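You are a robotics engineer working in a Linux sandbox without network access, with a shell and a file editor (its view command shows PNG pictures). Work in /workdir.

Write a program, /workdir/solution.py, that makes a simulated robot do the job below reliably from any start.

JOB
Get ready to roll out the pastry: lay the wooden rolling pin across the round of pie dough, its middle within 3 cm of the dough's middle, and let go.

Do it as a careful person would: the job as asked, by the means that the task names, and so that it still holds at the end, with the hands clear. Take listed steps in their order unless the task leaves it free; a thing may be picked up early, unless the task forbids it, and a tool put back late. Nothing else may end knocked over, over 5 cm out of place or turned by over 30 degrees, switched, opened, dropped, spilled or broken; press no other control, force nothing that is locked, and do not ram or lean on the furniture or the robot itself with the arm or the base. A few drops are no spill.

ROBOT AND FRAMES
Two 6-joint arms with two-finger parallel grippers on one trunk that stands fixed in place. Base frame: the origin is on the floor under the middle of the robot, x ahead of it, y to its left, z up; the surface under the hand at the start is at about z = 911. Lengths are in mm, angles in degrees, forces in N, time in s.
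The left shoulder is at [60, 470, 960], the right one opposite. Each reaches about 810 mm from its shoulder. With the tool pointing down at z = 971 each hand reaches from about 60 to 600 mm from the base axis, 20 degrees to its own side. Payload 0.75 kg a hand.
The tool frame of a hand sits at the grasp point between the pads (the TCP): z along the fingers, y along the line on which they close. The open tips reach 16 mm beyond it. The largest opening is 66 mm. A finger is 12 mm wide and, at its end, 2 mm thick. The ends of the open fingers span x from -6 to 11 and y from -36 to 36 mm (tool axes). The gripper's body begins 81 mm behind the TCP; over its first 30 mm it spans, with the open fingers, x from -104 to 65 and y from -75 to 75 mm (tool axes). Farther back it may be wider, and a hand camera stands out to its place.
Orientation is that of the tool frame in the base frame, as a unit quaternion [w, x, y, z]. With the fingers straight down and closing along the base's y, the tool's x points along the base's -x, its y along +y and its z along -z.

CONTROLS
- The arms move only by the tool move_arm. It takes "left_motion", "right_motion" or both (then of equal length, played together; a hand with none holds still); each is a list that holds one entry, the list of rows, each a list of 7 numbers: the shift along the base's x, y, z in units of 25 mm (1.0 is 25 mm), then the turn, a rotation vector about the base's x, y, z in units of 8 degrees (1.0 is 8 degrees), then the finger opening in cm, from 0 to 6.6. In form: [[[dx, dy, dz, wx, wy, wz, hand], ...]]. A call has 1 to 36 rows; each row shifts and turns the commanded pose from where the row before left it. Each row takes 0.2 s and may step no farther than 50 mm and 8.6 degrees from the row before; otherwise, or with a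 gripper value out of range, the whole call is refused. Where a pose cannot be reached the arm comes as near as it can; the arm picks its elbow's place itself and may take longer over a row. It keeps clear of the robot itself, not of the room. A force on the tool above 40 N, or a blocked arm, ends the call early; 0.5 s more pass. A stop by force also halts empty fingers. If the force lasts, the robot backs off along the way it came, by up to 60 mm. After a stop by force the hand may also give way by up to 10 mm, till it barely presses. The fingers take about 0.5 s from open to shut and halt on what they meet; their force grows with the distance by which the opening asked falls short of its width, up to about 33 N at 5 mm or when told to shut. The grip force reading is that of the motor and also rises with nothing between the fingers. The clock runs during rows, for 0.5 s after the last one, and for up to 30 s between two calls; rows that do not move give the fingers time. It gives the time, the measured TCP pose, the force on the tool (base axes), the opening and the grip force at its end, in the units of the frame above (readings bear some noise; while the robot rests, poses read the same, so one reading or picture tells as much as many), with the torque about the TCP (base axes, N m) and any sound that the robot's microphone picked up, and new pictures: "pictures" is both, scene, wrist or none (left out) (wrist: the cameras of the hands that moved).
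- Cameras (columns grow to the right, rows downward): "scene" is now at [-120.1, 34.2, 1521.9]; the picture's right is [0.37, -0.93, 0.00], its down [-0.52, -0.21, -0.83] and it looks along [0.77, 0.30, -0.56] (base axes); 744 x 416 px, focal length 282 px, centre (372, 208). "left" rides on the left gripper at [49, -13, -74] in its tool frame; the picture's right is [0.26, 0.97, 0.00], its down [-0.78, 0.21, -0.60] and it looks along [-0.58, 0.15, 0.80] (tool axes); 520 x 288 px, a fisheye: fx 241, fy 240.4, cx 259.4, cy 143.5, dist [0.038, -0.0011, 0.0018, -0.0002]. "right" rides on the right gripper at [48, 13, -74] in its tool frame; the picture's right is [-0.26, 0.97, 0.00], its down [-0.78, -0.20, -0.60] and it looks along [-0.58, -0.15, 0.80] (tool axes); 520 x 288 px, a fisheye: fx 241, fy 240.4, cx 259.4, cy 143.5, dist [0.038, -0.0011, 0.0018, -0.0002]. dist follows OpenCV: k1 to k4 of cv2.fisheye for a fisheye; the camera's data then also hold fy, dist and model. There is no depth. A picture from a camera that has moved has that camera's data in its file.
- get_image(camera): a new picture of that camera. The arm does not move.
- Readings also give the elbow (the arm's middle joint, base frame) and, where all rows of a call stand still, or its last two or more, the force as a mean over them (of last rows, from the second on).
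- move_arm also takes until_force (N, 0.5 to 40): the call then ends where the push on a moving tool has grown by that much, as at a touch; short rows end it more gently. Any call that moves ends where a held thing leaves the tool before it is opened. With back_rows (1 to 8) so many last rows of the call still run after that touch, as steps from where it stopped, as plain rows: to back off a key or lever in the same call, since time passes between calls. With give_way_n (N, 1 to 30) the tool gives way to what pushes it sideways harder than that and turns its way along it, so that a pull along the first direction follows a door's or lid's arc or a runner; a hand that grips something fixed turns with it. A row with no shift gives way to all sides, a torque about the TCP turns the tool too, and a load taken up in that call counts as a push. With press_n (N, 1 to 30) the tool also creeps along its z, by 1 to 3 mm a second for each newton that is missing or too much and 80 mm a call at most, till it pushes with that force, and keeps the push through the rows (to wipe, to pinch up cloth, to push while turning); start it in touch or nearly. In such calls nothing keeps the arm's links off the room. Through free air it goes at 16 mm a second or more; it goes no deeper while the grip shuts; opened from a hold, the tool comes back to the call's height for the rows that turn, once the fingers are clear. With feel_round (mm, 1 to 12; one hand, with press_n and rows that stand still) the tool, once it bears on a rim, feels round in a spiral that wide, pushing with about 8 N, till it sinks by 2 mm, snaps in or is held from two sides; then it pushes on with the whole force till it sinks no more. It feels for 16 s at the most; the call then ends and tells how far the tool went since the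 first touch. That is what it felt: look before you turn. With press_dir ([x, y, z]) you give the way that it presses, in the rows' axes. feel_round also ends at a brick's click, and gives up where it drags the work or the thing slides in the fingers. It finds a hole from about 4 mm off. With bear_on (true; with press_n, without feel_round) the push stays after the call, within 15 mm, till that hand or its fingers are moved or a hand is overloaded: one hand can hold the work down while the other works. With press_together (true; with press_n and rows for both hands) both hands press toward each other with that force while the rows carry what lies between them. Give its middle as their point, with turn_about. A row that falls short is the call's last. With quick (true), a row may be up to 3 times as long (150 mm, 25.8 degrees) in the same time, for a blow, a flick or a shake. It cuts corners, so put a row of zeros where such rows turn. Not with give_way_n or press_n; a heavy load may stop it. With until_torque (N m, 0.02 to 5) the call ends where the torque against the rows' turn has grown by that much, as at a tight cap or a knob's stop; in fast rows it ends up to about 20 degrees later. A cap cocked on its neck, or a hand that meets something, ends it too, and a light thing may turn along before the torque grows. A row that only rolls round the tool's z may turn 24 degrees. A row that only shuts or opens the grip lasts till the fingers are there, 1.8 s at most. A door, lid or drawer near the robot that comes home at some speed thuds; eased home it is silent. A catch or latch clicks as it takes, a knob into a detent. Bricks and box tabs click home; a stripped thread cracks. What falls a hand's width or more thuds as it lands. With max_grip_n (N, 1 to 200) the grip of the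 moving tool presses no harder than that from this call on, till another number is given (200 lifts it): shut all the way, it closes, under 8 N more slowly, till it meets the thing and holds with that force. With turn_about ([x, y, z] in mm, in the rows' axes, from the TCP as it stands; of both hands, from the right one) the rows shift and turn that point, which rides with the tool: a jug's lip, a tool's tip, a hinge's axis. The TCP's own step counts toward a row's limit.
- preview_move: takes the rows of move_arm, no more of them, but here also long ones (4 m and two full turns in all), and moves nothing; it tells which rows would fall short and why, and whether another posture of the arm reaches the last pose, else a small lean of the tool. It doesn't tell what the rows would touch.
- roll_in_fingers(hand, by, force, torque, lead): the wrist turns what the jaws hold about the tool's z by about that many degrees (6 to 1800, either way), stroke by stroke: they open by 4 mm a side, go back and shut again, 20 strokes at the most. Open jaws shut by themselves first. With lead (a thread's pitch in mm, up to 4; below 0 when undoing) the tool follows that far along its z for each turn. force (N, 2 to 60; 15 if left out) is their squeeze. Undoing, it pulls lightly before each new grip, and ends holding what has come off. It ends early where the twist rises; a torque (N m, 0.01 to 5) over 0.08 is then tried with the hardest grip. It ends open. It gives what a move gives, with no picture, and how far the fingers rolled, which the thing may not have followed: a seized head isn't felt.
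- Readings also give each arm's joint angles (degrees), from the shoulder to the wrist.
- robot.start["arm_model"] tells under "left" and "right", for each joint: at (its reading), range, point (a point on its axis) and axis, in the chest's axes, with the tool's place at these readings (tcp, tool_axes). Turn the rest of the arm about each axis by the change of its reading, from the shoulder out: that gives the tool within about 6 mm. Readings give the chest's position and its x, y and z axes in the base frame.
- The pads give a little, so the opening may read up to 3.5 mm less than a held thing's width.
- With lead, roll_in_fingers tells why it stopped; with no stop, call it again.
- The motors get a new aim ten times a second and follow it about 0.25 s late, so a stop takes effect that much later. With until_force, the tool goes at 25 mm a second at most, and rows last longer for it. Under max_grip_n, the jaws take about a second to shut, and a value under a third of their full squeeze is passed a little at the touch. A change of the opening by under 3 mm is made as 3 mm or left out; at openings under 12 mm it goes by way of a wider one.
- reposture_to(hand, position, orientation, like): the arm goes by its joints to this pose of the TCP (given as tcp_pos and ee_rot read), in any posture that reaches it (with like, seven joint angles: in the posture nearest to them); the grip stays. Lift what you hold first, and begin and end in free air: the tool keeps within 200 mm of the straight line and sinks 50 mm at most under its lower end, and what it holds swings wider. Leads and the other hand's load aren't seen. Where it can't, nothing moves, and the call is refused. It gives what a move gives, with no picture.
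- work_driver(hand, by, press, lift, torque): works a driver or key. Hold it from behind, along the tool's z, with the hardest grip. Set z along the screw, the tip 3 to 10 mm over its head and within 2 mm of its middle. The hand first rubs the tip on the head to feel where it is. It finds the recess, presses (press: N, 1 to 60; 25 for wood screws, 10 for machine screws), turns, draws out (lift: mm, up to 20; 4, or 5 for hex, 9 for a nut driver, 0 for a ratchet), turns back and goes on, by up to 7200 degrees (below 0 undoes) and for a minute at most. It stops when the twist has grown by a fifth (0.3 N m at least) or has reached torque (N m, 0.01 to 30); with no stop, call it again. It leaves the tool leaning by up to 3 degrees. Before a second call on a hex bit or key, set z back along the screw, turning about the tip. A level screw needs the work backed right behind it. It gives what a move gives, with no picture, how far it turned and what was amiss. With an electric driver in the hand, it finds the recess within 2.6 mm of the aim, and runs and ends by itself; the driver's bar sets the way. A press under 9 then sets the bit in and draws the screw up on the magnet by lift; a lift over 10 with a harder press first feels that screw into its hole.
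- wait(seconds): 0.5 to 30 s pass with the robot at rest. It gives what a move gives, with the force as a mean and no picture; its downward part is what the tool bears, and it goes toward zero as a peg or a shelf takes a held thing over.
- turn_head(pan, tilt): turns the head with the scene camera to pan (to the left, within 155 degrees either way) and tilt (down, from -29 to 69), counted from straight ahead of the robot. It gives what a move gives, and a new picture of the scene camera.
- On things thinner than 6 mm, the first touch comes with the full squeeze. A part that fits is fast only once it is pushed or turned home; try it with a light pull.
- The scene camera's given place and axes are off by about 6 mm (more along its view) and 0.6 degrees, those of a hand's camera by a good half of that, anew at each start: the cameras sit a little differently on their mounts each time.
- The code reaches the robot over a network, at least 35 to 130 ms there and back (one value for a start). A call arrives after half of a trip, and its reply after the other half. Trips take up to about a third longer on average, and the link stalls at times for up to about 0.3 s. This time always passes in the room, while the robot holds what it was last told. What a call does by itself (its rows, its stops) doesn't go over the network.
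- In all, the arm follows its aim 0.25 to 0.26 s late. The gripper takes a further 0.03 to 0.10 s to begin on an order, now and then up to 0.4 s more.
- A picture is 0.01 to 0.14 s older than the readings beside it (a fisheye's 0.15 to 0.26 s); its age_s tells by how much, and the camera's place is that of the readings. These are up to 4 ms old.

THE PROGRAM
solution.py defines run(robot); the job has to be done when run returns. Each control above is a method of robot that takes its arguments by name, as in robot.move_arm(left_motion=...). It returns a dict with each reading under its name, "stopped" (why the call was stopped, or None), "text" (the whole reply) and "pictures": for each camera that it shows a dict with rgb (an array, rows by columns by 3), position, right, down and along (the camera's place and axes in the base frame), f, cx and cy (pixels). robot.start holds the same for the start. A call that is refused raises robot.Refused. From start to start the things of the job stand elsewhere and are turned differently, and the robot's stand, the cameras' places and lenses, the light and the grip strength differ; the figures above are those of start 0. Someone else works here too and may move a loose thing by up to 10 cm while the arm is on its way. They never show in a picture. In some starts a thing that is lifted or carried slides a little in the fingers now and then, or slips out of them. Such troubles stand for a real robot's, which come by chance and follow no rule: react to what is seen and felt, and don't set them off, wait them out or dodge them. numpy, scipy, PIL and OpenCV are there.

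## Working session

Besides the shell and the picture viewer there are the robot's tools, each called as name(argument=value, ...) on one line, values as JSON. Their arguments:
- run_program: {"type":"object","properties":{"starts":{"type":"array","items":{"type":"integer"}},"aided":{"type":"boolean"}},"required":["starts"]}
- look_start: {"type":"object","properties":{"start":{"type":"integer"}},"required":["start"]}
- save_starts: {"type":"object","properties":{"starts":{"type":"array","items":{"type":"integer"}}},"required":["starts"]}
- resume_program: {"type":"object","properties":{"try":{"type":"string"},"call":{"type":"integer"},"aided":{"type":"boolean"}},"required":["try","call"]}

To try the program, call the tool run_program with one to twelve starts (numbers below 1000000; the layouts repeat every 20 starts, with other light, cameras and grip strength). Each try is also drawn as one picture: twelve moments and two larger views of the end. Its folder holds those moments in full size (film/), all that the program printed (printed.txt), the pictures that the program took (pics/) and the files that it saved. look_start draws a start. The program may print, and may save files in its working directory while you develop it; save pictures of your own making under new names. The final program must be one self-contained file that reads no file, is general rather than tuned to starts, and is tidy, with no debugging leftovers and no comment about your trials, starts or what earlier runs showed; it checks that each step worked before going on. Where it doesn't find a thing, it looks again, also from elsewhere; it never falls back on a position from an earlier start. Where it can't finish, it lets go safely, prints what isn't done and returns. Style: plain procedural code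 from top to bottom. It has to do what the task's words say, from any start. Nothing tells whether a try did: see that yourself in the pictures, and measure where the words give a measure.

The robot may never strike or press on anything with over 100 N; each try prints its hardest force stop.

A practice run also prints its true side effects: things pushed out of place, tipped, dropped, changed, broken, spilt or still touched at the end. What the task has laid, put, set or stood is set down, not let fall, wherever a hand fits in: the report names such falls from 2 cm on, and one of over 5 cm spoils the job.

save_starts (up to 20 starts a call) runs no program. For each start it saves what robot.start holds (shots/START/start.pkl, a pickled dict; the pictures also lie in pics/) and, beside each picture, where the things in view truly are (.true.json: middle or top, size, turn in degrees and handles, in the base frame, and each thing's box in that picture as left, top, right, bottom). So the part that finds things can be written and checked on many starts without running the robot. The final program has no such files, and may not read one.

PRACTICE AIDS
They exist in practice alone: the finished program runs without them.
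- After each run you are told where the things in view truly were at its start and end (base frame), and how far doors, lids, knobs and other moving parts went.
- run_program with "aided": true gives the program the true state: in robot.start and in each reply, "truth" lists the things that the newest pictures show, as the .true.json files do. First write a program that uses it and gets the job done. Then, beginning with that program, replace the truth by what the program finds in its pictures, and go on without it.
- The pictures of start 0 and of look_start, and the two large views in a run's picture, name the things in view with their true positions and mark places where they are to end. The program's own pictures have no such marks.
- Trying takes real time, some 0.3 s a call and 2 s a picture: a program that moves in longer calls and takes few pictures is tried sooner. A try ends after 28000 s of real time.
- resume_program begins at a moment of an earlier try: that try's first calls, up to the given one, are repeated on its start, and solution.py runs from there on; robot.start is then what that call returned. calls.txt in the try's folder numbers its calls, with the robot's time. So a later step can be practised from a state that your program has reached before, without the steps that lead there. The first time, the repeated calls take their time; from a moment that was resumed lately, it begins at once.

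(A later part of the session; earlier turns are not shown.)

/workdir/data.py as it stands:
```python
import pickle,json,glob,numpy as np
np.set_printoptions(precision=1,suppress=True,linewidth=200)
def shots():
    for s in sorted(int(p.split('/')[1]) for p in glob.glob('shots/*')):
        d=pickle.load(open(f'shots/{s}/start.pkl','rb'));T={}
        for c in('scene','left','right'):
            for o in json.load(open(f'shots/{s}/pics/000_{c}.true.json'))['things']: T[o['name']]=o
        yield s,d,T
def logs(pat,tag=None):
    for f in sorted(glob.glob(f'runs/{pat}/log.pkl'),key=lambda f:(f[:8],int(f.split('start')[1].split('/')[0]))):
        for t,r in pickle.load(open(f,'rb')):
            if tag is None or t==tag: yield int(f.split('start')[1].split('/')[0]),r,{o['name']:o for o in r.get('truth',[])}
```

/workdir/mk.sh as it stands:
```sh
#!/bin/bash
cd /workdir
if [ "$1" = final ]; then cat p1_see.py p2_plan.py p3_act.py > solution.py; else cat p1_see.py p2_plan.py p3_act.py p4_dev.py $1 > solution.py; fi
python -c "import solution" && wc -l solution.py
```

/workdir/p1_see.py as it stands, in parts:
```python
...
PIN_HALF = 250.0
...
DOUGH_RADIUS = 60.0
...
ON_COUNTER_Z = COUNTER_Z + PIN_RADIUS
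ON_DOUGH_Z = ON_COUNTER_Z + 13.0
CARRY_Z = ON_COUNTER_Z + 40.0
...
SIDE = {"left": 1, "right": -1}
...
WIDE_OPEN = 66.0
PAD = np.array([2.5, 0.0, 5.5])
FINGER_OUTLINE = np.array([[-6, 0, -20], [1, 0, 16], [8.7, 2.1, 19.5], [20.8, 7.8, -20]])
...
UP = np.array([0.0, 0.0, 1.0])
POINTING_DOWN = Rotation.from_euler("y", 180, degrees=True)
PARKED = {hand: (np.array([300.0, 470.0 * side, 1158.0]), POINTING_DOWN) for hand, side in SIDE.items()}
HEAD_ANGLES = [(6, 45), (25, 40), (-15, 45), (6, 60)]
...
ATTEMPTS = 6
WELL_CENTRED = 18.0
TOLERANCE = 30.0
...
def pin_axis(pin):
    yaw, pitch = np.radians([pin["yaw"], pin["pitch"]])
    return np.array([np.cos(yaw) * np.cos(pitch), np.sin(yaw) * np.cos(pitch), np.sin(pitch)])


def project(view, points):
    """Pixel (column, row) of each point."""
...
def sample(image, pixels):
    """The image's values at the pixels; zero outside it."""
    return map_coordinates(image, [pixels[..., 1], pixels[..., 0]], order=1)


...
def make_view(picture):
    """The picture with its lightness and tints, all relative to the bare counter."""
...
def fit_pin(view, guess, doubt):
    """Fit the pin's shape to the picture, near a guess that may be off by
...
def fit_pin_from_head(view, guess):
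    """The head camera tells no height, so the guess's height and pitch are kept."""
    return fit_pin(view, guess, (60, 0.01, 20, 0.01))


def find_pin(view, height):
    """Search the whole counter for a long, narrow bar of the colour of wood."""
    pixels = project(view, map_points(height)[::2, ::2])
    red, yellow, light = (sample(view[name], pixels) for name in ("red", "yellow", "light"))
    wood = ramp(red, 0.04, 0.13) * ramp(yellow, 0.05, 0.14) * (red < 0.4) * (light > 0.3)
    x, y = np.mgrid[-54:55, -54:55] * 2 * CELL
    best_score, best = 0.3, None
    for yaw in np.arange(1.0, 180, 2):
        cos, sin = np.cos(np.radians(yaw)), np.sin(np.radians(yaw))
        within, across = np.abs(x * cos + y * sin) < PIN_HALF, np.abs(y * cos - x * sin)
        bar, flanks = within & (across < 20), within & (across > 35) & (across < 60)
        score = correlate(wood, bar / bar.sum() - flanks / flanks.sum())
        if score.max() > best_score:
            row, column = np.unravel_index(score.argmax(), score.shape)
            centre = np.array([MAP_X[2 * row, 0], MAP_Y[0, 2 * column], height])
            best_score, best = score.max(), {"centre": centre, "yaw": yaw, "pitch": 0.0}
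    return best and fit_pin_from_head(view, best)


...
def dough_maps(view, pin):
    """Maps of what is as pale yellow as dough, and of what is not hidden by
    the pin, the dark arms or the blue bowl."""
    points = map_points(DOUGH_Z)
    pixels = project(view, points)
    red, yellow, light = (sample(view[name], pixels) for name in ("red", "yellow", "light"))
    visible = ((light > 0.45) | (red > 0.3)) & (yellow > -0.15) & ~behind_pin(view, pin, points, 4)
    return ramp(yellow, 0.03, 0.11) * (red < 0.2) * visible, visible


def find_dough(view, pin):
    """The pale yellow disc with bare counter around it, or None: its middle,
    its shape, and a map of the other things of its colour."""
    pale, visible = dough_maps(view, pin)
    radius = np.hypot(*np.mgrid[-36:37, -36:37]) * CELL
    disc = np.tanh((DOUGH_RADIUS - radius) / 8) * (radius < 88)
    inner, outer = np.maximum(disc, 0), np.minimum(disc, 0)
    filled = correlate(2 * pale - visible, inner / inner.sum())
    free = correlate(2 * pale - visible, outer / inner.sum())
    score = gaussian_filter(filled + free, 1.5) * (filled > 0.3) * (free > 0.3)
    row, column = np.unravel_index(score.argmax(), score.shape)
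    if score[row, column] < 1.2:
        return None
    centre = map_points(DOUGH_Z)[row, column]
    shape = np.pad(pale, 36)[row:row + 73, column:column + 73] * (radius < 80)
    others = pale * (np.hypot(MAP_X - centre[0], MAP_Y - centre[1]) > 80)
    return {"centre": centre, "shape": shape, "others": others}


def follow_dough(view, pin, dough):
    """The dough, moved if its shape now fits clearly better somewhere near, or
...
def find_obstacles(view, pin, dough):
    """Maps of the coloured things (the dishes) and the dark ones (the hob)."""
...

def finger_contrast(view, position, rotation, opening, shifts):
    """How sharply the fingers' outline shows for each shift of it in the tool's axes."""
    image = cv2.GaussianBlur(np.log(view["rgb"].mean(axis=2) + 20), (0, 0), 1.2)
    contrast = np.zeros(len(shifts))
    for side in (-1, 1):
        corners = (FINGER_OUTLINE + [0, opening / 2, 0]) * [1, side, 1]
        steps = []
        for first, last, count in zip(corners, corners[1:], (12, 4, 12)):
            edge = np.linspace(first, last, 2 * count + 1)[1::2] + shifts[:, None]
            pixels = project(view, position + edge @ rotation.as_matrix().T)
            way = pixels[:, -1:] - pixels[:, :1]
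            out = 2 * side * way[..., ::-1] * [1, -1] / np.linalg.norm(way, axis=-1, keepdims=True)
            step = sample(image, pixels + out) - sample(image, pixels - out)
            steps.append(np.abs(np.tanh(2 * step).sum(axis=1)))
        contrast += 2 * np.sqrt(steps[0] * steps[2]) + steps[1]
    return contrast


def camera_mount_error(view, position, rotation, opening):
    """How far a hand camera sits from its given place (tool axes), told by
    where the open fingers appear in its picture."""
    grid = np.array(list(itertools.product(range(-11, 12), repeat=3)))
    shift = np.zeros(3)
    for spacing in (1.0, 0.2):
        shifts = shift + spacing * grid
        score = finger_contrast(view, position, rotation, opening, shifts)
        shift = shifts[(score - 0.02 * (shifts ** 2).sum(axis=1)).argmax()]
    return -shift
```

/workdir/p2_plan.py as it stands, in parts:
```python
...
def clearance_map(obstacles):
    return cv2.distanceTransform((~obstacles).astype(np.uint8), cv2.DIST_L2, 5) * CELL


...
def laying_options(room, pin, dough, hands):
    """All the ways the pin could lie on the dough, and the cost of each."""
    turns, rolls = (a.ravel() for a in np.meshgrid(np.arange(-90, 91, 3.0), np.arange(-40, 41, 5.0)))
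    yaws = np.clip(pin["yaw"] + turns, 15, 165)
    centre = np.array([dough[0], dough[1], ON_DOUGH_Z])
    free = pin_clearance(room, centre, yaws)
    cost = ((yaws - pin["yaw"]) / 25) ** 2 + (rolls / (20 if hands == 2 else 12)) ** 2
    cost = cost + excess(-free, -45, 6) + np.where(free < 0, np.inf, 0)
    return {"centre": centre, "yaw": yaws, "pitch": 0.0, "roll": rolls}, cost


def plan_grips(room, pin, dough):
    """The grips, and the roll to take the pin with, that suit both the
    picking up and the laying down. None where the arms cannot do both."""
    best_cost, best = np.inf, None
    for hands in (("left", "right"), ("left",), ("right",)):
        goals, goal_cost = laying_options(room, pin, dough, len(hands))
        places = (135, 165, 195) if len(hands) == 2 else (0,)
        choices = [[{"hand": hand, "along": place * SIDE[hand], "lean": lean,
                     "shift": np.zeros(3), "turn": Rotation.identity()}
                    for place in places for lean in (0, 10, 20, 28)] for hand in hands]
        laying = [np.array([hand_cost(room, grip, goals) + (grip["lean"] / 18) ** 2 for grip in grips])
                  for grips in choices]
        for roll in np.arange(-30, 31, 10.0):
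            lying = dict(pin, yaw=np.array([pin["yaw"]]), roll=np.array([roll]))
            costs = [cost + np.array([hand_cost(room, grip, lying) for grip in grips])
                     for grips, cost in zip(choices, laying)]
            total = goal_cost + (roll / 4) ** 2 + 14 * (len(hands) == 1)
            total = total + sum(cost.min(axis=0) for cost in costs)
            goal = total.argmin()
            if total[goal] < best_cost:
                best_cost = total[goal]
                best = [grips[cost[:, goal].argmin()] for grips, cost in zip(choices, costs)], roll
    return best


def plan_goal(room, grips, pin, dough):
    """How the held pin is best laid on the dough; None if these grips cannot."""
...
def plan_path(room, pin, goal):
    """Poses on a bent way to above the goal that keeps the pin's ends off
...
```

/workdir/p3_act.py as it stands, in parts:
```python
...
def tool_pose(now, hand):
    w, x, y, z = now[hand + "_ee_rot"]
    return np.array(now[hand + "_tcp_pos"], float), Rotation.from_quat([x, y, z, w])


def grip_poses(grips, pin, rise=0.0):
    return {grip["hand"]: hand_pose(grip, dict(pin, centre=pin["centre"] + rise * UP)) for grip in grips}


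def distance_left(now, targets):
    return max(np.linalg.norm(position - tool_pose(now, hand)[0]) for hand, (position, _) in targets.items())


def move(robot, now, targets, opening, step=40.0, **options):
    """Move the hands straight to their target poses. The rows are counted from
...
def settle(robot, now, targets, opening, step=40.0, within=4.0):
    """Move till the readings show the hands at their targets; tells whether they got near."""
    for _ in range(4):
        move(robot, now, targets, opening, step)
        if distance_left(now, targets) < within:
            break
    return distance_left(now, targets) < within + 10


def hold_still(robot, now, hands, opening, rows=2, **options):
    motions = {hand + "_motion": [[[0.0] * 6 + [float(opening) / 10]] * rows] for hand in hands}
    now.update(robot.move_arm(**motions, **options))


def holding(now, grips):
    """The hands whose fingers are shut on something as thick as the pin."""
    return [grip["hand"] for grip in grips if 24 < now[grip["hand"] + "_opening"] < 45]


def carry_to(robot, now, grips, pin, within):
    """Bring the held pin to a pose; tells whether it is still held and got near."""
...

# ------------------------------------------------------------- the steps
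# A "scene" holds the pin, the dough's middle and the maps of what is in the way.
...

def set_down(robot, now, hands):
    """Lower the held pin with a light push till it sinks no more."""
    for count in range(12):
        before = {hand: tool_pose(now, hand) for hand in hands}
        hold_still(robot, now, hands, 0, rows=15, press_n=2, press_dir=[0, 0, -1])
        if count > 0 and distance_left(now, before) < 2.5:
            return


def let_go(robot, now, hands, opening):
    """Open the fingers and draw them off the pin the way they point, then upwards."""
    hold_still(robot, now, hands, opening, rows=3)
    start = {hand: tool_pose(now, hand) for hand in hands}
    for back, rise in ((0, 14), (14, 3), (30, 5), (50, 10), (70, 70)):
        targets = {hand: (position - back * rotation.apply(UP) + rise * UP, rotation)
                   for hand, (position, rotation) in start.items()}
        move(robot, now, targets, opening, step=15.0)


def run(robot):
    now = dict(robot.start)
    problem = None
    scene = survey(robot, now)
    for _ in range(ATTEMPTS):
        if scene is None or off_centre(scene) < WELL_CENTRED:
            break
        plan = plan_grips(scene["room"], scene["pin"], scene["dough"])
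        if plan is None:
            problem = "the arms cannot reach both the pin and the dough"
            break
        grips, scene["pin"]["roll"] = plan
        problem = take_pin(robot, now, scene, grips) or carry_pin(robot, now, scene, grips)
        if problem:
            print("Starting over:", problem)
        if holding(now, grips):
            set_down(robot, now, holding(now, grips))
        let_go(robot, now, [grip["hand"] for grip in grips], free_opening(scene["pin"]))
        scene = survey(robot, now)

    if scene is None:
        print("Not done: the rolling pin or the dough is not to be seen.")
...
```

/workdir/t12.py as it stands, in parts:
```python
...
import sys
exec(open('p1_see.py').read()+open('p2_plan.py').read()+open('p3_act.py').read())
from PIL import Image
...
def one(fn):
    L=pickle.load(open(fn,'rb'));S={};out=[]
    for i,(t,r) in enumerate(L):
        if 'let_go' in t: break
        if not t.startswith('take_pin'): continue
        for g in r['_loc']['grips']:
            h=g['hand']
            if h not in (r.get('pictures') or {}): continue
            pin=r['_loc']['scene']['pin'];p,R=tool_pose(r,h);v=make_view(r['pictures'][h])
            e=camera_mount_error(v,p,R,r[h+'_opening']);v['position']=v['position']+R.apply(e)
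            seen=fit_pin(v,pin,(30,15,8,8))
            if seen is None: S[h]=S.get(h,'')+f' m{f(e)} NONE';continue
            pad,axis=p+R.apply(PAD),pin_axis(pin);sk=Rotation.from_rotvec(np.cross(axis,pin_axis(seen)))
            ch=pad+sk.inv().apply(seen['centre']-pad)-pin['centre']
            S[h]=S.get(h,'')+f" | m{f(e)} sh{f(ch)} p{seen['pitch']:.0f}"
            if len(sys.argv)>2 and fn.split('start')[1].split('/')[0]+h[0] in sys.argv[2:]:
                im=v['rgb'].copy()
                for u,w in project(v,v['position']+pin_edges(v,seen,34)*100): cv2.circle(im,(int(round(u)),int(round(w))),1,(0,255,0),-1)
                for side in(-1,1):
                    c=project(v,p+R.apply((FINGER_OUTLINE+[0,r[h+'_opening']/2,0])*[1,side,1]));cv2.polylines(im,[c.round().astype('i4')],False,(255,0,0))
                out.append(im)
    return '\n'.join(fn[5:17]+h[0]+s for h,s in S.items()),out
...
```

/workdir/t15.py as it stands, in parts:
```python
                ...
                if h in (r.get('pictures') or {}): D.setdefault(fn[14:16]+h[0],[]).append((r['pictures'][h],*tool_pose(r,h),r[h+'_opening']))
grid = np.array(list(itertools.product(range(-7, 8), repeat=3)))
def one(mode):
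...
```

```bash
cd /workdir && python - <<'E'
s=open('p1_see.py').read()
a=s.index('def finger_contrast');b=s.index('def camera_mount_error')
s=s[:a]+'''def finger_contrast(view, position, rotation, opening, shifts):
    """How well the fingers' outline matches a step from dark to an even
    background, for each shift of it in the tool's axes."""
    image = cv2.GaussianBlur(np.log(view["rgb"].mean(axis=2) + 20), (0, 0), 1.2)
    contrast = np.zeros(len(shifts))
    for side in (-1, 1):
        corners = (FINGER_OUTLINE + [0, opening / 2, 0]) * [1, side, 1]
        for first, last, count in zip(corners, corners[1:], (12, 4, 12)):
            edge = np.linspace(first, last, 2 * count + 1)[1::2] + shifts[:, None]
            pixels = project(view, position + edge @ rotation.as_matrix().T)
            way = pixels[:, -1:] - pixels[:, :1]
            out = side * way[..., ::-1] * [1, -1] / np.linalg.norm(way, axis=-1, keepdims=True)
            inside, outside, beyond = (sample(image, pixels + far * out) for far in (-2, 2, 16))
            match = np.tanh(4 * (outside - inside)) - np.tanh(4 * np.maximum(beyond - outside, 0))
            contrast += match.sum(axis=1)
    return contrast


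'''+s[b:]
s=s.replace("range(-11, 12), repeat=3","range(-7, 8), repeat=3").replace("for spacing in (1.0, 0.2)","for spacing in (1.5, 0.3)").replace("score - 0.02 * (shifts","score - 0.05 * (shifts")
s=s.replace('''of what is not hidden by
    the pin, the dark arms or the blue bowl."""''','''of what neither the pin
    nor the dark arms hide."""''').replace(" & (yellow > -0.15)","").replace("score[row, column] < 1.2","score[row, column] < 1.35")
s=s.replace("PAD = np.array([2.5, 0.0, 5.5])","PAD = np.array([2.5, 0.0, 3.5])")
open('p1_see.py','w').write(s)

s=open('p2_plan.py').read()
s=s.replace('np.array([dough[0], dough[1], ON_DOUGH_Z])','np.array([*dough["centre"][:2], ON_DOUGH_Z])').replace("np.arange(-30, 31, 10.0)","np.arange(-20, 21, 10.0)")
open('p2_plan.py','w').write(s)

s=open('p3_act.py').read()
s=s.replace('''        if distance_left(now, targets) < within:
            break
    return distance_left(now, targets) < within + 10''','''        pressing_down = any(now[hand + "_contact_force"][2] > 15 for hand in targets)
        if distance_left(now, targets) < within or pressing_down:
            break
    return distance_left(now, targets) < within + 10''')
a=s.index('# ------------------------------------------------------------- the steps')
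s=s[:a]+'''def set_down(robot, now, hands):
    """Lower the held pin with a light push till it sinks no more."""
    for count in range(12):
        before = {hand: tool_pose(now, hand) for hand in hands}
        hold_still(robot, now, hands, 0, rows=15, press_n=2, press_dir=[0, 0, -1])
        if count > 0 and distance_left(now, before) < 2.5:
            return


def let_go(robot, now, hands, opening):
    """Open the fingers and draw them off the pin the way they point, then upwards."""
    hold_still(robot, now, hands, opening, rows=3)
    start = {hand: tool_pose(now, hand) for hand in hands}
    for back, rise in ((0, 14), (14, 3), (30, 5), (50, 10), (70, 70)):
        targets = {hand: (position - back * rotation.apply(UP) + rise * UP, rotation)
                   for hand, (position, rotation) in start.items()}
        move(robot, now, targets, opening, step=15.0)


# ------------------------------------------------------------- the steps
# A "scene" holds the pin, the dough and the map of the free room around them.
# A step returns what went wrong, or None.

def read_scene(picture, known_dough):
    view = make_view(picture)
    pin = find_pin(view, ON_COUNTER_Z)
    if pin is None:
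        return None
    dough = known_dough and follow_dough(view, pin, known_dough) or find_dough(view, pin)
    if dough is None:
        return None
    offset = dough["centre"] - pin["centre"]
    if abs(np.cross(pin_axis(pin), offset)[2]) < DOUGH_RADIUS and np.linalg.norm(offset) < PIN_HALF:
        pin = find_pin(view, ON_DOUGH_Z) or pin
    dishes, hob = find_obstacles(view, pin, dough)
    return {"pin": pin, "dough": dough, "room": clearance_map(dishes | hob)}


def survey(robot, now, known_dough=None):
    """Take the arms out of the way and find the things: with the head camera
    at several angles, then with each hand's camera from above the counter."""
    settle(robot, now, PARKED, WIDE_OPEN, within=30.0)
    for pan, tilt in HEAD_ANGLES:
        now.update(robot.turn_head(pan=pan, tilt=tilt))
        scene = read_scene(now["pictures"]["scene"], known_dough)
        if scene:
            return scene
    for hand, side in SIDE.items():
        lookout = np.array([300.0, 150.0 * side, 1158.0]), POINTING_DOWN
        settle(robot, now, {hand: lookout}, WIDE_OPEN, within=30.0)
        hold_still(robot, now, [hand], WIDE_OPEN, pictures="wrist")
        scene = read_scene(now["pictures"][hand], known_dough)
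        settle(robot, now, PARKED, WIDE_OPEN, within=30.0)
        if scene:
            return scene
    return None


def off_centre(scene):
    return np.linalg.norm((scene["pin"]["centre"] - scene["dough"]["centre"])[:2])


def free_opening(pin):
    """Fingers that are rolled about the pin open less, to keep the lower one off the counter."""
    return np.interp(abs(pin["roll"]), [10, 25], [WIDE_OPEN, 52])


def aim_grip(now, grip, pin, lengthwise=False):
    """Correct a grip by what its hand's camera sees: across the pin and, where
    an end is in close view, lengthwise. Tells whether the pin was seen."""
    hand = grip["hand"]
    position, rotation = tool_pose(now, hand)
    view = make_view(now["pictures"][hand])
    mount = camera_mount_error(view, position, rotation, now[hand + "_opening"])
    view["position"] = view["position"] + rotation.apply(mount)
    seen = fit_pin_from_hand(view, dict(pin, centre=pin["centre"] + grip["shift"]))
    if seen is None:
        return False
    pad, axis = position + rotation.apply(PAD), pin_axis(pin)
    skew = Rotation.from_rotvec(np.cross(axis, pin_axis(seen)))
    shift = pad + skew.inv().apply(seen["centre"] - pad) - pin["centre"]
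    if not lengthwise:
        shift += ((grip["shift"] - shift) @ axis) * axis
    # One camera tells height poorly, so the counter's known height bounds it.
    shift[2] = np.clip(0.7 * shift[2], -8, 6)
    grip.update(shift=shift, turn=rotation.inv() * skew * rotation, level=seen["pitch"])
    return True


def pin_has_moved(now, pin):
    seen = fit_pin_from_head(make_view(now["pictures"]["scene"]), pin)
    return seen is not None and (np.linalg.norm(seen["centre"] - pin["centre"]) > 15
                                 or abs(seen["yaw"] - pin["yaw"]) > 4)


def reach_for_pin(robot, now, scene, grips):
    """Bring the open fingers down around the pin in stages, with a look at each."""
    pin, hands = scene["pin"], [grip["hand"] for grip in grips]
    opening = free_opening(pin)
    if len(grips) == 1:
        # One hand has to hit the balance point, so it first looks at the pin's end.
        over_end = [dict(grips[0], along=(PIN_HALF + 25) * SIDE[hands[0]])]
        move(robot, now, grip_poses(over_end, pin, 130), opening)
        settle(robot, now, grip_poses(over_end, pin, 80), opening, within=12.0)
        hold_still(robot, now, hands, opening, pictures="wrist")
        if not aim_grip(now, grips[0], pin, lengthwise=True):
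            return "the hand's camera does not see the pin's end"
    else:
        move(robot, now, grip_poses(grips, pin, 100), opening)

    if not settle(robot, now, grip_poses(grips, pin, 58), opening, step=25.0, within=9.0):
        return "the hands do not get above the pin"
    for stage in ("above", "around"):
        hold_still(robot, now, hands, opening, pictures="both")
        if pin_has_moved(now, pin):
            return "the pin has moved"
        if not all(aim_grip(now, grip, pin) for grip in grips):
            return "a hand's camera does not see the pin"
        if stage == "above":
            settle(robot, now, grip_poses(grips, pin, 45), opening, step=15.0, within=5.0)
            move(robot, now, grip_poses(grips, pin, 10), opening, step=10.0, until_force=15)
    return None


def lift_pin(robot, now, scene, grips):
    """Shut the fingers and lift the pin. Where it tips in a single hand, it is
    put back and taken nearer to its heavy end."""
    pin, hands = scene["pin"], [grip["hand"] for grip in grips]
    raised = dict(pin, centre=np.array([*pin["centre"][:2], CARRY_Z]))
    for stride in (10, 8, 6, None):
        if not settle(robot, now, grip_poses(grips, pin), free_opening(pin), step=8.0, within=3.0):
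            return "the fingers do not get around the pin"
        hold_still(robot, now, hands, 44, rows=1)
        hold_still(robot, now, hands, 0, rows=3)
        if holding(now, grips) != hands:
            return "the fingers missed the pin"
        if not carry_to(robot, now, grips, raised, within=6.0):
            return "the pin did not come up with the hands"
        if len(grips) == 2 or stride is None:
            return None
        hold_still(robot, now, hands, 0, rows=5, pictures="wrist")
        view = make_view(now["pictures"][hands[0]])
        seen = fit_pin_from_hand(view, dict(raised, centre=raised["centre"] + grips[0]["shift"]))
        tip = seen["pitch"] - grips[0]["level"] if seen else 0
        if abs(tip) < 5:
            return None
        set_down(robot, now, hands)
        hold_still(robot, now, hands, free_opening(pin), rows=3)
        grips[0]["shift"] = grips[0]["shift"] - np.sign(tip) * stride * pin_axis(pin)


def carry_pin(robot, now, scene, grips):
    """Carry the pin to above the dough, and follow the dough if that has been moved."""
    for _ in range(5):
        view = make_view(robot.get_image(camera="scene")["pictures"]["scene"])
        seen = fit_pin_from_head(view, scene["pin"]) or scene["pin"]
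        dough = follow_dough(view, seen, scene["dough"])
        if dough is None:
            return "the dough is no longer to be seen"
        scene["dough"] = dough
        if off_centre(scene) < 5:
            return None
        goal = plan_goal(scene["room"], grips, scene["pin"], dough)
        if goal is None:
            return "the dough cannot be reached with this grip"
        path = plan_path(scene["room"], scene["pin"], goal)
        for pose in path:
            if not carry_to(robot, now, grips, pose, within=5.0 if pose is path[-1] else 12.0):
                return "the pin slipped or was held up on its way"
            scene["pin"] = pose
    return "the dough keeps moving"


def run(robot):
    now = dict(robot.start)
    problem = None
    scene = survey(robot, now)
    for _ in range(ATTEMPTS):
        if scene is None or off_centre(scene) < WELL_CENTRED:
            break
        plan = plan_grips(scene["room"], scene["pin"], scene["dough"])
        if plan is None:
            problem = "the arms cannot reach both the pin and the dough"
            break
        grips, scene["pin"]["roll"] = plan
        problem = (reach_for_pin(robot, now, scene, grips)
                   or lift_pin(robot, now, scene, grips)
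                   or carry_pin(robot, now, scene, grips))
        if problem:
            print("Starting over:", problem)
        if holding(now, grips):
            set_down(robot, now, holding(now, grips))
        let_go(robot, now, [grip["hand"] for grip in grips], free_opening(scene["pin"]))
        scene = survey(robot, now, scene["dough"])

    if scene is None:
        print("Not done: the rolling pin or the dough is not to be seen.")
    elif off_centre(scene) > TOLERANCE:
        print(f"Not done: the pin lies {off_centre(scene):.0f} mm from the dough's middle;",
              problem or "it did not stay where it was laid")
    else:
        print(f"The pin lies across the dough, {off_centre(scene):.0f} mm from its middle.")
'''
open('p3_act.py','w').write(s)
s=open('p1_see.py').read()
s=s.replace('''def find_pin(view''','''def fit_pin_from_hand(view, guess):
    return fit_pin(view, guess, (30, 15, 8, 8))


def find_pin(view''')
open('p1_see.py','w').write(s)
E
sed -i "s/take_pin/reach_for_pin/" t12.py; ./mk.sh
```

```text
751 solution.py
```

run_program(starts=[43,46,47,54,55,56,57,58,59])

```text
start 43: the program ran to its end; ended at 51 s after 31 calls; force stops 0; side effects: none; picture: runs/015_start43/film.png
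truly, at the start (base frame, mm): rolling pin middle [294.0, 49.0, 931.0], turned -90.0 degrees; pie dough middle [443.0, 77.0, 918.0]; baking unit top drawer middle [481.0, 240.0, 744.0], slid to 0.0 (shut 0.0, open 420.0); oven mode dial middle [224.0, -362.0, 817.0], turned to 0.0 degrees (shut 0.0, open 270.0); front left hob knob middle [388.0, -428.0, 924.0], turned to 0.0 degrees (shut 0.0, open 180.0); cherry pie middle [354.0, 570.0, 939.0], turned -90.0 degrees
truly, at the end (base frame, mm): rolling pin middle [450.0, 79.0, 945.0], turned -112.0 degrees; pie dough middle [443.0, 77.0, 918.0]; front left hob knob middle [388.0, -428.0, 924.0], turned to 0.0 degrees (shut 0.0, open 180.0); back left hob knob middle [388.0, -518.0, 924.0], turned to 0.0 degrees (shut 0.0, open 180.0); cherry pie middle [354.0, 570.0, 939.0], turned -90.0 degrees; white pie dish middle [354.0, 570.0, 932.0], turned -90.0 degrees; back right hob knob middle [388.0, -608.0, 924.0], turned to 0.0 degrees (shut 0.0, open 180.0); front right hob knob middle [388.0, -698.0, 924.0], turned to 0.0 degrees (shut 0.0, open 180.0); oven mode dial middle [224.0, -362.0, 817.0], turned to 0.0 degrees (shut 0.0, open 270.0); flour bowl middle [599.0, 530.0, 944.0], turned -90.0 degrees; hob grate middle [624.0, -384.0, 931.0], turned -90.0 degrees; egg wash ramekin middle [559.0, 675.0, 933.0], turned -90.0 degrees; oven temperature dial middle [224.0, -702.0, 817.0], turned to 0.0 degrees (shut 0.0, open 260.0)
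truly, parts that move: baking unit top drawer slides from 0 (shut) to 420 (open) mm: 0 at the start, 0 to 0 on the way, 0 at the end; oven mode dial turns from 0 (shut) to 270 (open) degrees: 0 at the start, 0 to 0 on the way, 0 at the end; front left hob knob turns from 0 (shut) to 180 (open) degrees: 0 at the start, 0 to 0 on the way, 0 at the end; back left hob knob turns from 0 (shut) to 180 (open) degrees: 0 at the start, 0 to 0 on the way, 0 at the end; back right hob knob turns from 0 (shut) to 180 (open) degrees: 0 at the start, 0 to 0 on the way, 0 at the end; front right hob knob turns from 0 (shut) to 180 (open) degrees: 0 at the start, 0 to 0 on the way, 0 at the end; oven temperature dial turns from 0 (shut) to 260 (open) degrees: 0 at the start, 0 to 0 on the way, 0 at the end
The pin lies across the dough, 11 mm from its middle.

start 46: the program ran to its end; ended at 48 s after 32 calls; force stops 0; side effects: none; picture: runs/015_start46/film.png
truly, at the start (base frame, mm): rolling pin middle [333.0, 53.0, 931.0], turned -90.0 degrees; pie dough middle [554.0, 19.0, 918.0]; cherry pie middle [386.0, 470.0, 939.0], turned -90.0 degrees; white pie dish middle [386.0, 470.0, 932.0], turned -90.0 degrees; baking unit top drawer middle [481.0, 140.0, 744.0], slid to 0.0 (shut 0.0, open 420.0)
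truly, at the end (base frame, mm): rolling pin middle [561.0, 16.0, 944.0], turned -93.0 degrees; pie dough middle [554.0, 19.0, 918.0]; cherry pie middle [386.0, 470.0, 939.0], turned -90.0 degrees; white pie dish middle [386.0, 470.0, 932.0], turned -90.0 degrees; front left hob knob middle [388.0, -528.0, 924.0], turned to 0.0 degrees (shut 0.0, open 180.0); back left hob knob middle [388.0, -618.0, 924.0], turned to 0.0 degrees (shut 0.0, open 180.0); back right hob knob middle [388.0, -708.0, 924.0], turned to 0.0 degrees (shut 0.0, open 180.0); oven mode dial middle [224.0, -462.0, 817.0], turned to 0.0 degrees (shut 0.0, open 270.0); egg wash ramekin middle [591.0, 575.0, 933.0], turned -90.0 degrees; hob grate middle [623.0, -484.0, 931.0], turned -90.0 degrees; flour bowl middle [631.0, 430.0, 944.0], turned -90.0 degrees; pastry strip middle [286.0, 797.0, 916.0]; pastry strip middle [333.0, 796.0, 916.0]; front right hob knob middle [388.0, -798.0, 924.0], turned to 0.0 degrees (shut 0.0, open 180.0); pastry strip middle [378.0, 800.0, 916.0]; pastry strip middle [426.0, 797.0, 916.0]
truly, parts that move: baking unit top drawer slides from 0 (shut) to 420 (open) mm: 0 at the start, 0 to 0 on the way, 0 at the end; front left hob knob turns from 0 (shut) to 180 (open) degrees: 0 at the start, 0 to 0 on the way, 0 at the end; back left hob knob turns from 0 (shut) to 180 (open) degrees: 0 at the start, 0 to 0 on the way, 0 at the end; back right hob knob turns from 0 (shut) to 180 (open) degrees: 0 at the start, 0 to 0 on the way, 0 at the end; oven mode dial turns from 0 (shut) to 270 (open) degrees: 0 at the start, 0 to 0 on the way, 0 at the end; front right hob knob turns from 0 (shut) to 180 (open) degrees: 0 at the start, 0 to 0 on the way, 0 at the end
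The pin lies across the dough, 6 mm from its middle.

start 47: the program ran to its end; ended at 59 s after 38 calls; force stops 0; side effects: none; picture: runs/015_start47/film.png
truly, at the start (base frame, mm): rolling pin middle [300.0, 161.0, 931.0], turned -90.0 degrees; pie dough middle [599.0, 116.0, 918.0]; front left hob knob middle [388.0, -328.0, 924.0], turned to 0.0 degrees (shut 0.0, open 180.0); oven mode dial middle [224.0, -262.0, 817.0], turned to 0.0 degrees (shut 0.0, open 270.0); cherry pie middle [435.0, 631.0, 939.0], turned -90.0 degrees; baking unit top drawer middle [481.0, 340.0, 744.0], slid to 0.0 (shut 0.0, open 420.0); white pie dish middle [435.0, 631.0, 932.0], turned -90.0 degrees; back left hob knob middle [388.0, -418.0, 924.0], turned to 0.0 degrees (shut 0.0, open 180.0); hob grate middle [623.0, -284.0, 931.0], turned -90.0 degrees
truly, at the end (base frame, mm): rolling pin middle [595.0, 106.0, 944.0], turned -49.0 degrees; pie dough middle [599.0, 116.0, 918.0]; back right hob knob middle [388.0, -508.0, 924.0], turned to 0.0 degrees (shut 0.0, open 180.0); back left hob knob middle [388.0, -418.0, 924.0], turned to 0.0 degrees (shut 0.0, open 180.0); front right hob knob middle [388.0, -598.0, 924.0], turned to 0.0 degrees (shut 0.0, open 180.0); front left hob knob middle [388.0, -328.0, 924.0], turned to 0.0 degrees (shut 0.0, open 180.0); cherry pie middle [435.0, 631.0, 939.0], turned -90.0 degrees; white pie dish middle [435.0, 631.0, 932.0], turned -90.0 degrees; oven temperature dial middle [224.0, -602.0, 817.0], turned to 0.0 degrees (shut 0.0, open 260.0); oven mode dial middle [224.0, -262.0, 817.0], turned to 0.0 degrees (shut 0.0, open 270.0); hob grate middle [623.0, -642.0, 931.0], turned -90.0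 degrees; hob grate middle [623.0, -284.0, 931.0], turned -90.0 degrees
truly, parts that move: front left hob knob turns from 0 (shut) to 180 (open) degrees: 0 at the start, 0 to 0 on the way, 0 at the end; oven mode dial turns from 0 (shut) to 270 (open) degrees: 0 at the start, 0 to 0 on the way, 0 at the end; baking unit top drawer slides from 0 (shut) to 420 (open) mm: 0 at the start, 0 to 0 on the way, 0 at the end; back left hob knob turns from 0 (shut) to 180 (open) degrees: 0 at the start, 0 to 0 on the way, 0 at the end; back right hob knob turns from 0 (shut) to 180 (open) degrees: 0 at the start, 0 to 0 on the way, 0 at the end; front right hob knob turns from 0 (shut) to 180 (open) degrees: 0 at the start, 0 to 0 on the way, 0 at the end; oven temperature dial turns from 0 (shut) to 260 (open) degrees: 0 at the start, 0 to 0 on the way, 0 at the end
The pin lies across the dough, 11 mm from its middle.

start 54: the program ran to its end; ended at 57 s after 38 calls; force stops 0; side effects: none; picture: runs/015_start54/film.png
truly, at the start (base frame, mm): rolling pin middle [398.0, -40.0, 931.0], turned -90.0 degrees; pie dough middle [674.0, -56.0, 918.0]; cherry pie middle [485.0, 387.0, 939.0], turned -90.0 degrees; white pie dish middle [485.0, 387.0, 932.0], turned -90.0 degrees; baking unit top drawer middle [531.0, 90.0, 744.0], slid to 0.0 (shut 0.0, open 420.0); oven mode dial middle [274.0, -512.0, 817.0], turned to 0.0 degrees (shut 0.0, open 270.0)
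truly, at the end (base frame, mm): rolling pin middle [673.0, -62.0, 945.0], turned -84.0 degrees; pie dough middle [674.0, -56.0, 918.0]; front left hob knob middle [438.0, -578.0, 924.0], turned to 0.0 degrees (shut 0.0, open 180.0); cherry pie middle [485.0, 387.0, 939.0], turned -90.0 degrees; white pie dish middle [485.0, 387.0, 932.0], turned -90.0 degrees; back left hob knob middle [438.0, -668.0, 924.0], turned to 0.0 degrees (shut 0.0, open 180.0); oven mode dial middle [274.0, -512.0, 817.0], turned to 0.0 degrees (shut 0.0, open 270.0); pastry strip middle [386.0, 714.0, 916.0]; pastry strip middle [433.0, 713.0, 916.0]; pastry strip middle [477.0, 717.0, 916.0]; back right hob knob middle [438.0, -758.0, 924.0], turned to 0.0 degrees (shut 0.0, open 180.0); pastry strip middle [526.0, 714.0, 916.0]; baking sheet middle [550.0, 715.0, 919.0], turned 0.0 degrees; hob grate middle [674.0, -534.0, 931.0], turned -90.0 degrees; pastry strip middle [574.0, 711.0, 916.0]
truly, parts that move: baking unit top drawer slides from 0 (shut) to 420 (open) mm: 0 at the start, 0 to 0 on the way, 0 at the end; oven mode dial turns from 0 (shut) to 270 (open) degrees: 0 at the start, 0 to 0 on the way, 0 at the end; front left hob knob turns from 0 (shut) to 180 (open) degrees: 0 at the start, 0 to 0 on the way, 0 at the end; back left hob knob turns from 0 (shut) to 180 (open) degrees: 0 at the start, 0 to 0 on the way, 0 at the end; back right hob knob turns from 0 (shut) to 180 (open) degrees: 0 at the start, 0 to 0 on the way, 0 at the end
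The pin lies across the dough, 7 mm from its middle.

start 55: the program ran to its end; ended at 51 s after 33 calls; force stops 0; side effects: none; picture: runs/015_start55/film.png
truly, at the start (base frame, mm): rolling pin middle [337.0, 112.0, 931.0], turned -90.0 degrees; pie dough middle [461.0, 97.0, 918.0]; front left hob knob middle [388.0, -478.0, 924.0], turned to 0.0 degrees (shut 0.0, open 180.0); back left hob knob middle [388.0, -568.0, 924.0], turned to 0.0 degrees (shut 0.0, open 180.0); back right hob knob middle [388.0, -658.0, 924.0], turned to 0.0 degrees (shut 0.0, open 180.0); oven mode dial middle [224.0, -412.0, 817.0], turned to 0.0 degrees (shut 0.0, open 270.0); cherry pie middle [358.0, 520.0, 939.0], turned -90.0 degrees; front right hob knob middle [388.0, -748.0, 924.0], turned to 0.0 degrees (shut 0.0, open 180.0); white pie dish middle [358.0, 520.0, 932.0], turned -90.0 degrees; hob grate middle [624.0, -434.0, 931.0], turned -90.0 degrees; baking unit top drawer middle [481.0, 190.0, 744.0], slid to 0.0 (shut 0.0, open 420.0); oven temperature dial middle [224.0, -752.0, 817.0], turned to 0.0 degrees (shut 0.0, open 260.0)
truly, at the end (base frame, mm): rolling pin middle [468.0, 99.0, 944.0], turned -103.0 degrees; pie dough middle [461.0, 97.0, 918.0]; cherry pie middle [358.0, 520.0, 939.0], turned -90.0 degrees; white pie dish middle [358.0, 520.0, 932.0], turned -90.0 degrees; front left hob knob middle [388.0, -478.0, 924.0], turned to 0.0 degrees (shut 0.0, open 180.0); back left hob knob middle [388.0, -568.0, 924.0], turned to 0.0 degrees (shut 0.0, open 180.0); back right hob knob middle [388.0, -658.0, 924.0], turned to 0.0 degrees (shut 0.0, open 180.0); oven mode dial middle [224.0, -412.0, 817.0], turned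 to 0.0 degrees (shut 0.0, open 270.0); flour bowl middle [603.0, 480.0, 944.0], turned -90.0 degrees; front right hob knob middle [388.0, -748.0, 924.0], turned to 0.0 degrees (shut 0.0, open 180.0); egg wash ramekin middle [563.0, 625.0, 933.0], turned -90.0 degrees; hob grate middle [624.0, -434.0, 931.0], turned -90.0 degrees
truly, parts that move: front left hob knob turns from 0 (shut) to 180 (open) degrees: 0 at the start, 0 to 0 on the way, 0 at the end; back left hob knob turns from 0 (shut) to 180 (open) degrees: 0 at the start, 0 to 0 on the way, 0 at the end; back right hob knob turns from 0 (shut) to 180 (open) degrees: 0 at the start, 0 to 0 on the way, 0 at the end; oven mode dial turns from 0 (shut) to 270 (open) degrees: 0 at the start, 0 to 0 on the way, 0 at the end; front right hob knob turns from 0 (shut) to 180 (open) degrees: 0 at the start, 0 to 0 on the way, 0 at the end; baking unit top drawer slides from 0 (shut) to 420 (open) mm: 0 at the start, 0 to 0 on the way, 0 at the end; oven temperature dial turns from 0 (shut) to 260 (open) degrees: 0 at the start, 0 to 0 on the way, 0 at the end; baking unit middle drawer slides from 0 (shut) to 420 (open) mm: 0 at the start, 0 to 0 on the way, 0 at the end
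The pin lies across the dough, 9 mm from its middle.

start 56: the program ran to its end; ended at 54 s after 33 calls; force stops 0; side effects: none; picture: runs/015_start56/film.png
truly, at the start (base frame, mm): rolling pin middle [307.0, 33.0, 931.0], turned -90.0 degrees; pie dough middle [523.0, 106.0, 918.0]; cherry pie middle [402.0, 520.0, 939.0], turned -90.0 degrees; white pie dish middle [402.0, 520.0, 932.0], turned -90.0 degrees; baking unit top drawer middle [481.0, 190.0, 744.0], slid to 0.0 (shut 0.0, open 420.0)
truly, at the end (base frame, mm): rolling pin middle [531.0, 103.0, 944.0], turned -105.0 degrees; pie dough middle [523.0, 106.0, 918.0]; cherry pie middle [402.0, 520.0, 939.0], turned -90.0 degrees; front left hob knob middle [388.0, -478.0, 924.0], turned to 0.0 degrees (shut 0.0, open 180.0); white pie dish middle [402.0, 520.0, 932.0], turned -90.0 degrees; back left hob knob middle [388.0, -568.0, 924.0], turned to 0.0 degrees (shut 0.0, open 180.0); back right hob knob middle [388.0, -658.0, 924.0], turned to 0.0 degrees (shut 0.0, open 180.0); oven mode dial middle [224.0, -412.0, 817.0], turned to 0.0 degrees (shut 0.0, open 270.0); front right hob knob middle [388.0, -748.0, 924.0], turned to 0.0 degrees (shut 0.0, open 180.0); hob grate middle [623.0, -434.0, 931.0], turned -90.0 degrees; flour bowl middle [647.0, 480.0, 944.0], turned -90.0 degrees; egg wash ramekin middle [607.0, 625.0, 933.0], turned -90.0 degrees
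truly, parts that move: baking unit top drawer slides from 0 (shut) to 420 (open) mm: 0 at the start, 0 to 0 on the way, 0 at the end; front left hob knob turns from 0 (shut) to 180 (open) degrees: 0 at the start, 0 to 0 on the way, 0 at the end; back left hob knob turns from 0 (shut) to 180 (open) degrees: 0 at the start, 0 to 0 on the way, 0 at the end; back right hob knob turns from 0 (shut) to 180 (open) degrees: 0 at the start, 0 to 0 on the way, 0 at the end; oven mode dial turns from 0 (shut) to 270 (open) degrees: 0 at the start, 0 to 0 on the way, 0 at the end; front right hob knob turns from 0 (shut) to 180 (open) degrees: 0 at the start, 0 to 0 on the way, 0 at the end
The pin lies across the dough, 10 mm from its middle.

start 57: the program ran to its end; ended at 54 s after 35 calls; force stops 0; side effects: none; picture: runs/015_start57/film.png
truly, at the start (base frame, mm): rolling pin middle [329.0, 198.0, 931.0], turned -90.0 degrees; pie dough middle [453.0, 189.0, 918.0]; back left hob knob middle [388.0, -468.0, 924.0], turned to 0.0 degrees (shut 0.0, open 180.0); front left hob knob middle [388.0, -378.0, 924.0], turned to 0.0 degrees (shut 0.0, open 180.0); back right hob knob middle [388.0, -558.0, 924.0], turned to 0.0 degrees (shut 0.0, open 180.0); cherry pie middle [363.0, 620.0, 939.0], turned -90.0 degrees; front right hob knob middle [388.0, -648.0, 924.0], turned to 0.0 degrees (shut 0.0, open 180.0); white pie dish middle [363.0, 620.0, 932.0], turned -90.0 degrees; oven mode dial middle [224.0, -312.0, 817.0], turned to 0.0 degrees (shut 0.0, open 270.0); oven temperature dial middle [224.0, -652.0, 817.0], turned to 0.0 degrees (shut 0.0, open 260.0); hob grate middle [624.0, -334.0, 931.0], turned -90.0 degrees; baking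 unit top drawer middle [481.0, 290.0, 744.0], slid to 0.0 (shut 0.0, open 420.0); flour bowl middle [608.0, 580.0, 944.0], turned -90.0 degrees; hob grate middle [624.0, -692.0, 931.0], turned -90.0 degrees
truly, at the end (base frame, mm): rolling pin middle [461.0, 191.0, 945.0], turned -98.0 degrees; pie dough middle [453.0, 189.0, 918.0]; back left hob knob middle [388.0, -468.0, 924.0], turned to 0.0 degrees (shut 0.0, open 180.0); cherry pie middle [363.0, 620.0, 939.0], turned -90.0 degrees; front left hob knob middle [388.0, -378.0, 924.0], turned to 0.0 degrees (shut 0.0, open 180.0); back right hob knob middle [388.0, -558.0, 924.0], turned to 0.0 degrees (shut 0.0, open 180.0); white pie dish middle [363.0, 620.0, 932.0], turned -90.0 degrees; front right hob knob middle [388.0, -648.0, 924.0], turned to 0.0 degrees (shut 0.0, open 180.0); flour bowl middle [608.0, 580.0, 944.0], turned -90.0 degrees; oven mode dial middle [224.0, -312.0, 817.0], turned to 0.0 degrees (shut 0.0, open 270.0); oven temperature dial middle [224.0, -652.0, 817.0], turned to 0.0 degrees (shut 0.0, open 260.0); hob grate middle [624.0, -334.0, 931.0], turned -90.0 degrees; egg wash ramekin middle [568.0, 725.0, 933.0], turned -90.0 degrees
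truly, parts that move: back left hob knob turns from 0 (shut) to 180 (open) degrees: 0 at the start, 0 to 0 on the way, 0 at the end; front left hob knob turns from 0 (shut) to 180 (open) degrees: 0 at the start, 0 to 0 on the way, 0 at the end; back right hob knob turns from 0 (shut) to 180 (open) degrees: 0 at the start, 0 to 0 on the way, 0 at the end; front right hob knob turns from 0 (shut) to 180 (open) degrees: 0 at the start, 0 to 0 on the way, 0 at the end; oven mode dial turns from 0 (shut) to 270 (open) degrees: 0 at the start, 0 to 0 on the way, 0 at the end; oven temperature dial turns from 0 (shut) to 260 (open) degrees: 0 at the start, 0 to 0 on the way, 0 at the end; baking unit top drawer slides from 0 (shut) to 420 (open) mm: 0 at the start, 0 to 0 on the way, 0 at the end
The pin lies across the dough, 11 mm from its middle.

start 58: the program ran to its end; ended at 58 s after 39 calls; force stops 0; side effects: none; picture: runs/015_start58/film.png
truly, at the start (base frame, mm): rolling pin middle [394.0, 172.0, 931.0], turned -90.0 degrees; pie dough middle [565.0, 20.0, 918.0]; oven mode dial middle [274.0, -362.0, 817.0], turned to 0.0 degrees (shut 0.0, open 270.0); front left hob knob middle [438.0, -428.0, 924.0], turned to 0.0 degrees (shut 0.0, open 180.0); baking unit top drawer middle [531.0, 240.0, 744.0], slid to 0.0 (shut 0.0, open 420.0); cherry pie middle [431.0, 570.0, 939.0], turned -90.0 degrees; white pie dish middle [431.0, 570.0, 932.0], turned -90.0 degrees
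truly, at the end (base frame, mm): rolling pin middle [564.0, 14.0, 944.0], turned -130.0 degrees; pie dough middle [565.0, 20.0, 918.0]; cherry pie middle [431.0, 570.0, 939.0], turned -90.0 degrees; front left hob knob middle [438.0, -428.0, 924.0], turned to 0.0 degrees (shut 0.0, open 180.0); back left hob knob middle [438.0, -518.0, 924.0], turned to 0.0 degrees (shut 0.0, open 180.0); white pie dish middle [431.0, 570.0, 932.0], turned -90.0 degrees; back right hob knob middle [438.0, -608.0, 924.0], turned to 0.0 degrees (shut 0.0, open 180.0); front right hob knob middle [438.0, -698.0, 924.0], turned to 0.0 degrees (shut 0.0, open 180.0); oven mode dial middle [274.0, -362.0, 817.0], turned to 0.0 degrees (shut 0.0, open 270.0); oven temperature dial middle [274.0, -702.0, 817.0], turned to 0.0 degrees (shut 0.0, open 260.0); flour bowl middle [676.0, 530.0, 944.0], turned -90.0 degrees; hob grate middle [674.0, -384.0, 931.0], turned -90.0 degrees
truly, parts that move: oven mode dial turns from 0 (shut) to 270 (open) degrees: 0 at the start, 0 to 0 on the way, 0 at the end; front left hob knob turns from 0 (shut) to 180 (open) degrees: 0 at the start, 0 to 0 on the way, 0 at the end; baking unit top drawer slides from 0 (shut) to 420 (open) mm: 0 at the start, 0 to 0 on the way, 0 at the end; back left hob knob turns from 0 (shut) to 180 (open) degrees: 0 at the start, 0 to 0 on the way, 0 at the end; back right hob knob turns from 0 (shut) to 180 (open) degrees: 0 at the start, 0 to 0 on the way, 0 at the end; front right hob knob turns from 0 (shut) to 180 (open) degrees: 0 at the start, 0 to 0 on the way, 0 at the end; oven temperature dial turns from 0 (shut) to 260 (open) degrees: 0 at the start, 0 to 0 on the way, 0 at the end
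The pin lies across the dough, 9 mm from its middle.

start 59: the program ran to its end; ended at 58 s after 35 calls; force stops 0; side effects: none; picture: runs/015_start59/film.png
truly, at the start (base frame, mm): rolling pin middle [299.0, 59.0, 931.0], turned -90.0 degrees; pie dough middle [635.0, 166.0, 918.0]; baking unit top drawer middle [481.0, 190.0, 744.0], slid to 0.0 (shut 0.0, open 420.0); cherry pie middle [435.0, 561.0, 939.0], turned -90.0 degrees; white pie dish middle [435.0, 561.0, 932.0], turned -90.0 degrees
truly, at the end (base frame, mm): rolling pin middle [642.0, 172.0, 944.0], turned -106.0 degrees; pie dough middle [635.0, 166.0, 918.0]; front left hob knob middle [388.0, -478.0, 924.0], turned to 0.0 degrees (shut 0.0, open 180.0); cherry pie middle [435.0, 561.0, 939.0], turned -90.0 degrees; back left hob knob middle [388.0, -568.0, 924.0], turned to 0.0 degrees (shut 0.0, open 180.0); white pie dish middle [435.0, 561.0, 932.0], turned -90.0 degrees; back right hob knob middle [388.0, -658.0, 924.0], turned to 0.0 degrees (shut 0.0, open 180.0); oven mode dial middle [224.0, -412.0, 817.0], turned to 0.0 degrees (shut 0.0, open 270.0); front right hob knob middle [388.0, -748.0, 924.0], turned to 0.0 degrees (shut 0.0, open 180.0); hob grate middle [623.0, -434.0, 931.0], turned -90.0 degrees
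truly, parts that move: baking unit top drawer slides from 0 (shut) to 420 (open) mm: 0 at the start, 0 to 0 on the way, 0 at the end; front left hob knob turns from 0 (shut) to 180 (open) degrees: 0 at the start, 0 to 0 on the way, 0 at the end; back left hob knob turns from 0 (shut) to 180 (open) degrees: 0 at the start, 0 to 0 on the way, 0 at the end; back right hob knob turns from 0 (shut) to 180 (open) degrees: 0 at the start, 0 to 0 on the way, 0 at the end; oven mode dial turns from 0 (shut) to 270 (open) degrees: 0 at the start, 0 to 0 on the way, 0 at the end; front right hob knob turns from 0 (shut) to 180 (open) degrees: 0 at the start, 0 to 0 on the way, 0 at the end; oven temperature dial turns from 0 (shut) to 260 (open) degrees: 0 at the start, 0 to 0 on the way, 0 at the end
The pin lies across the dough, 10 mm from its middle.
```

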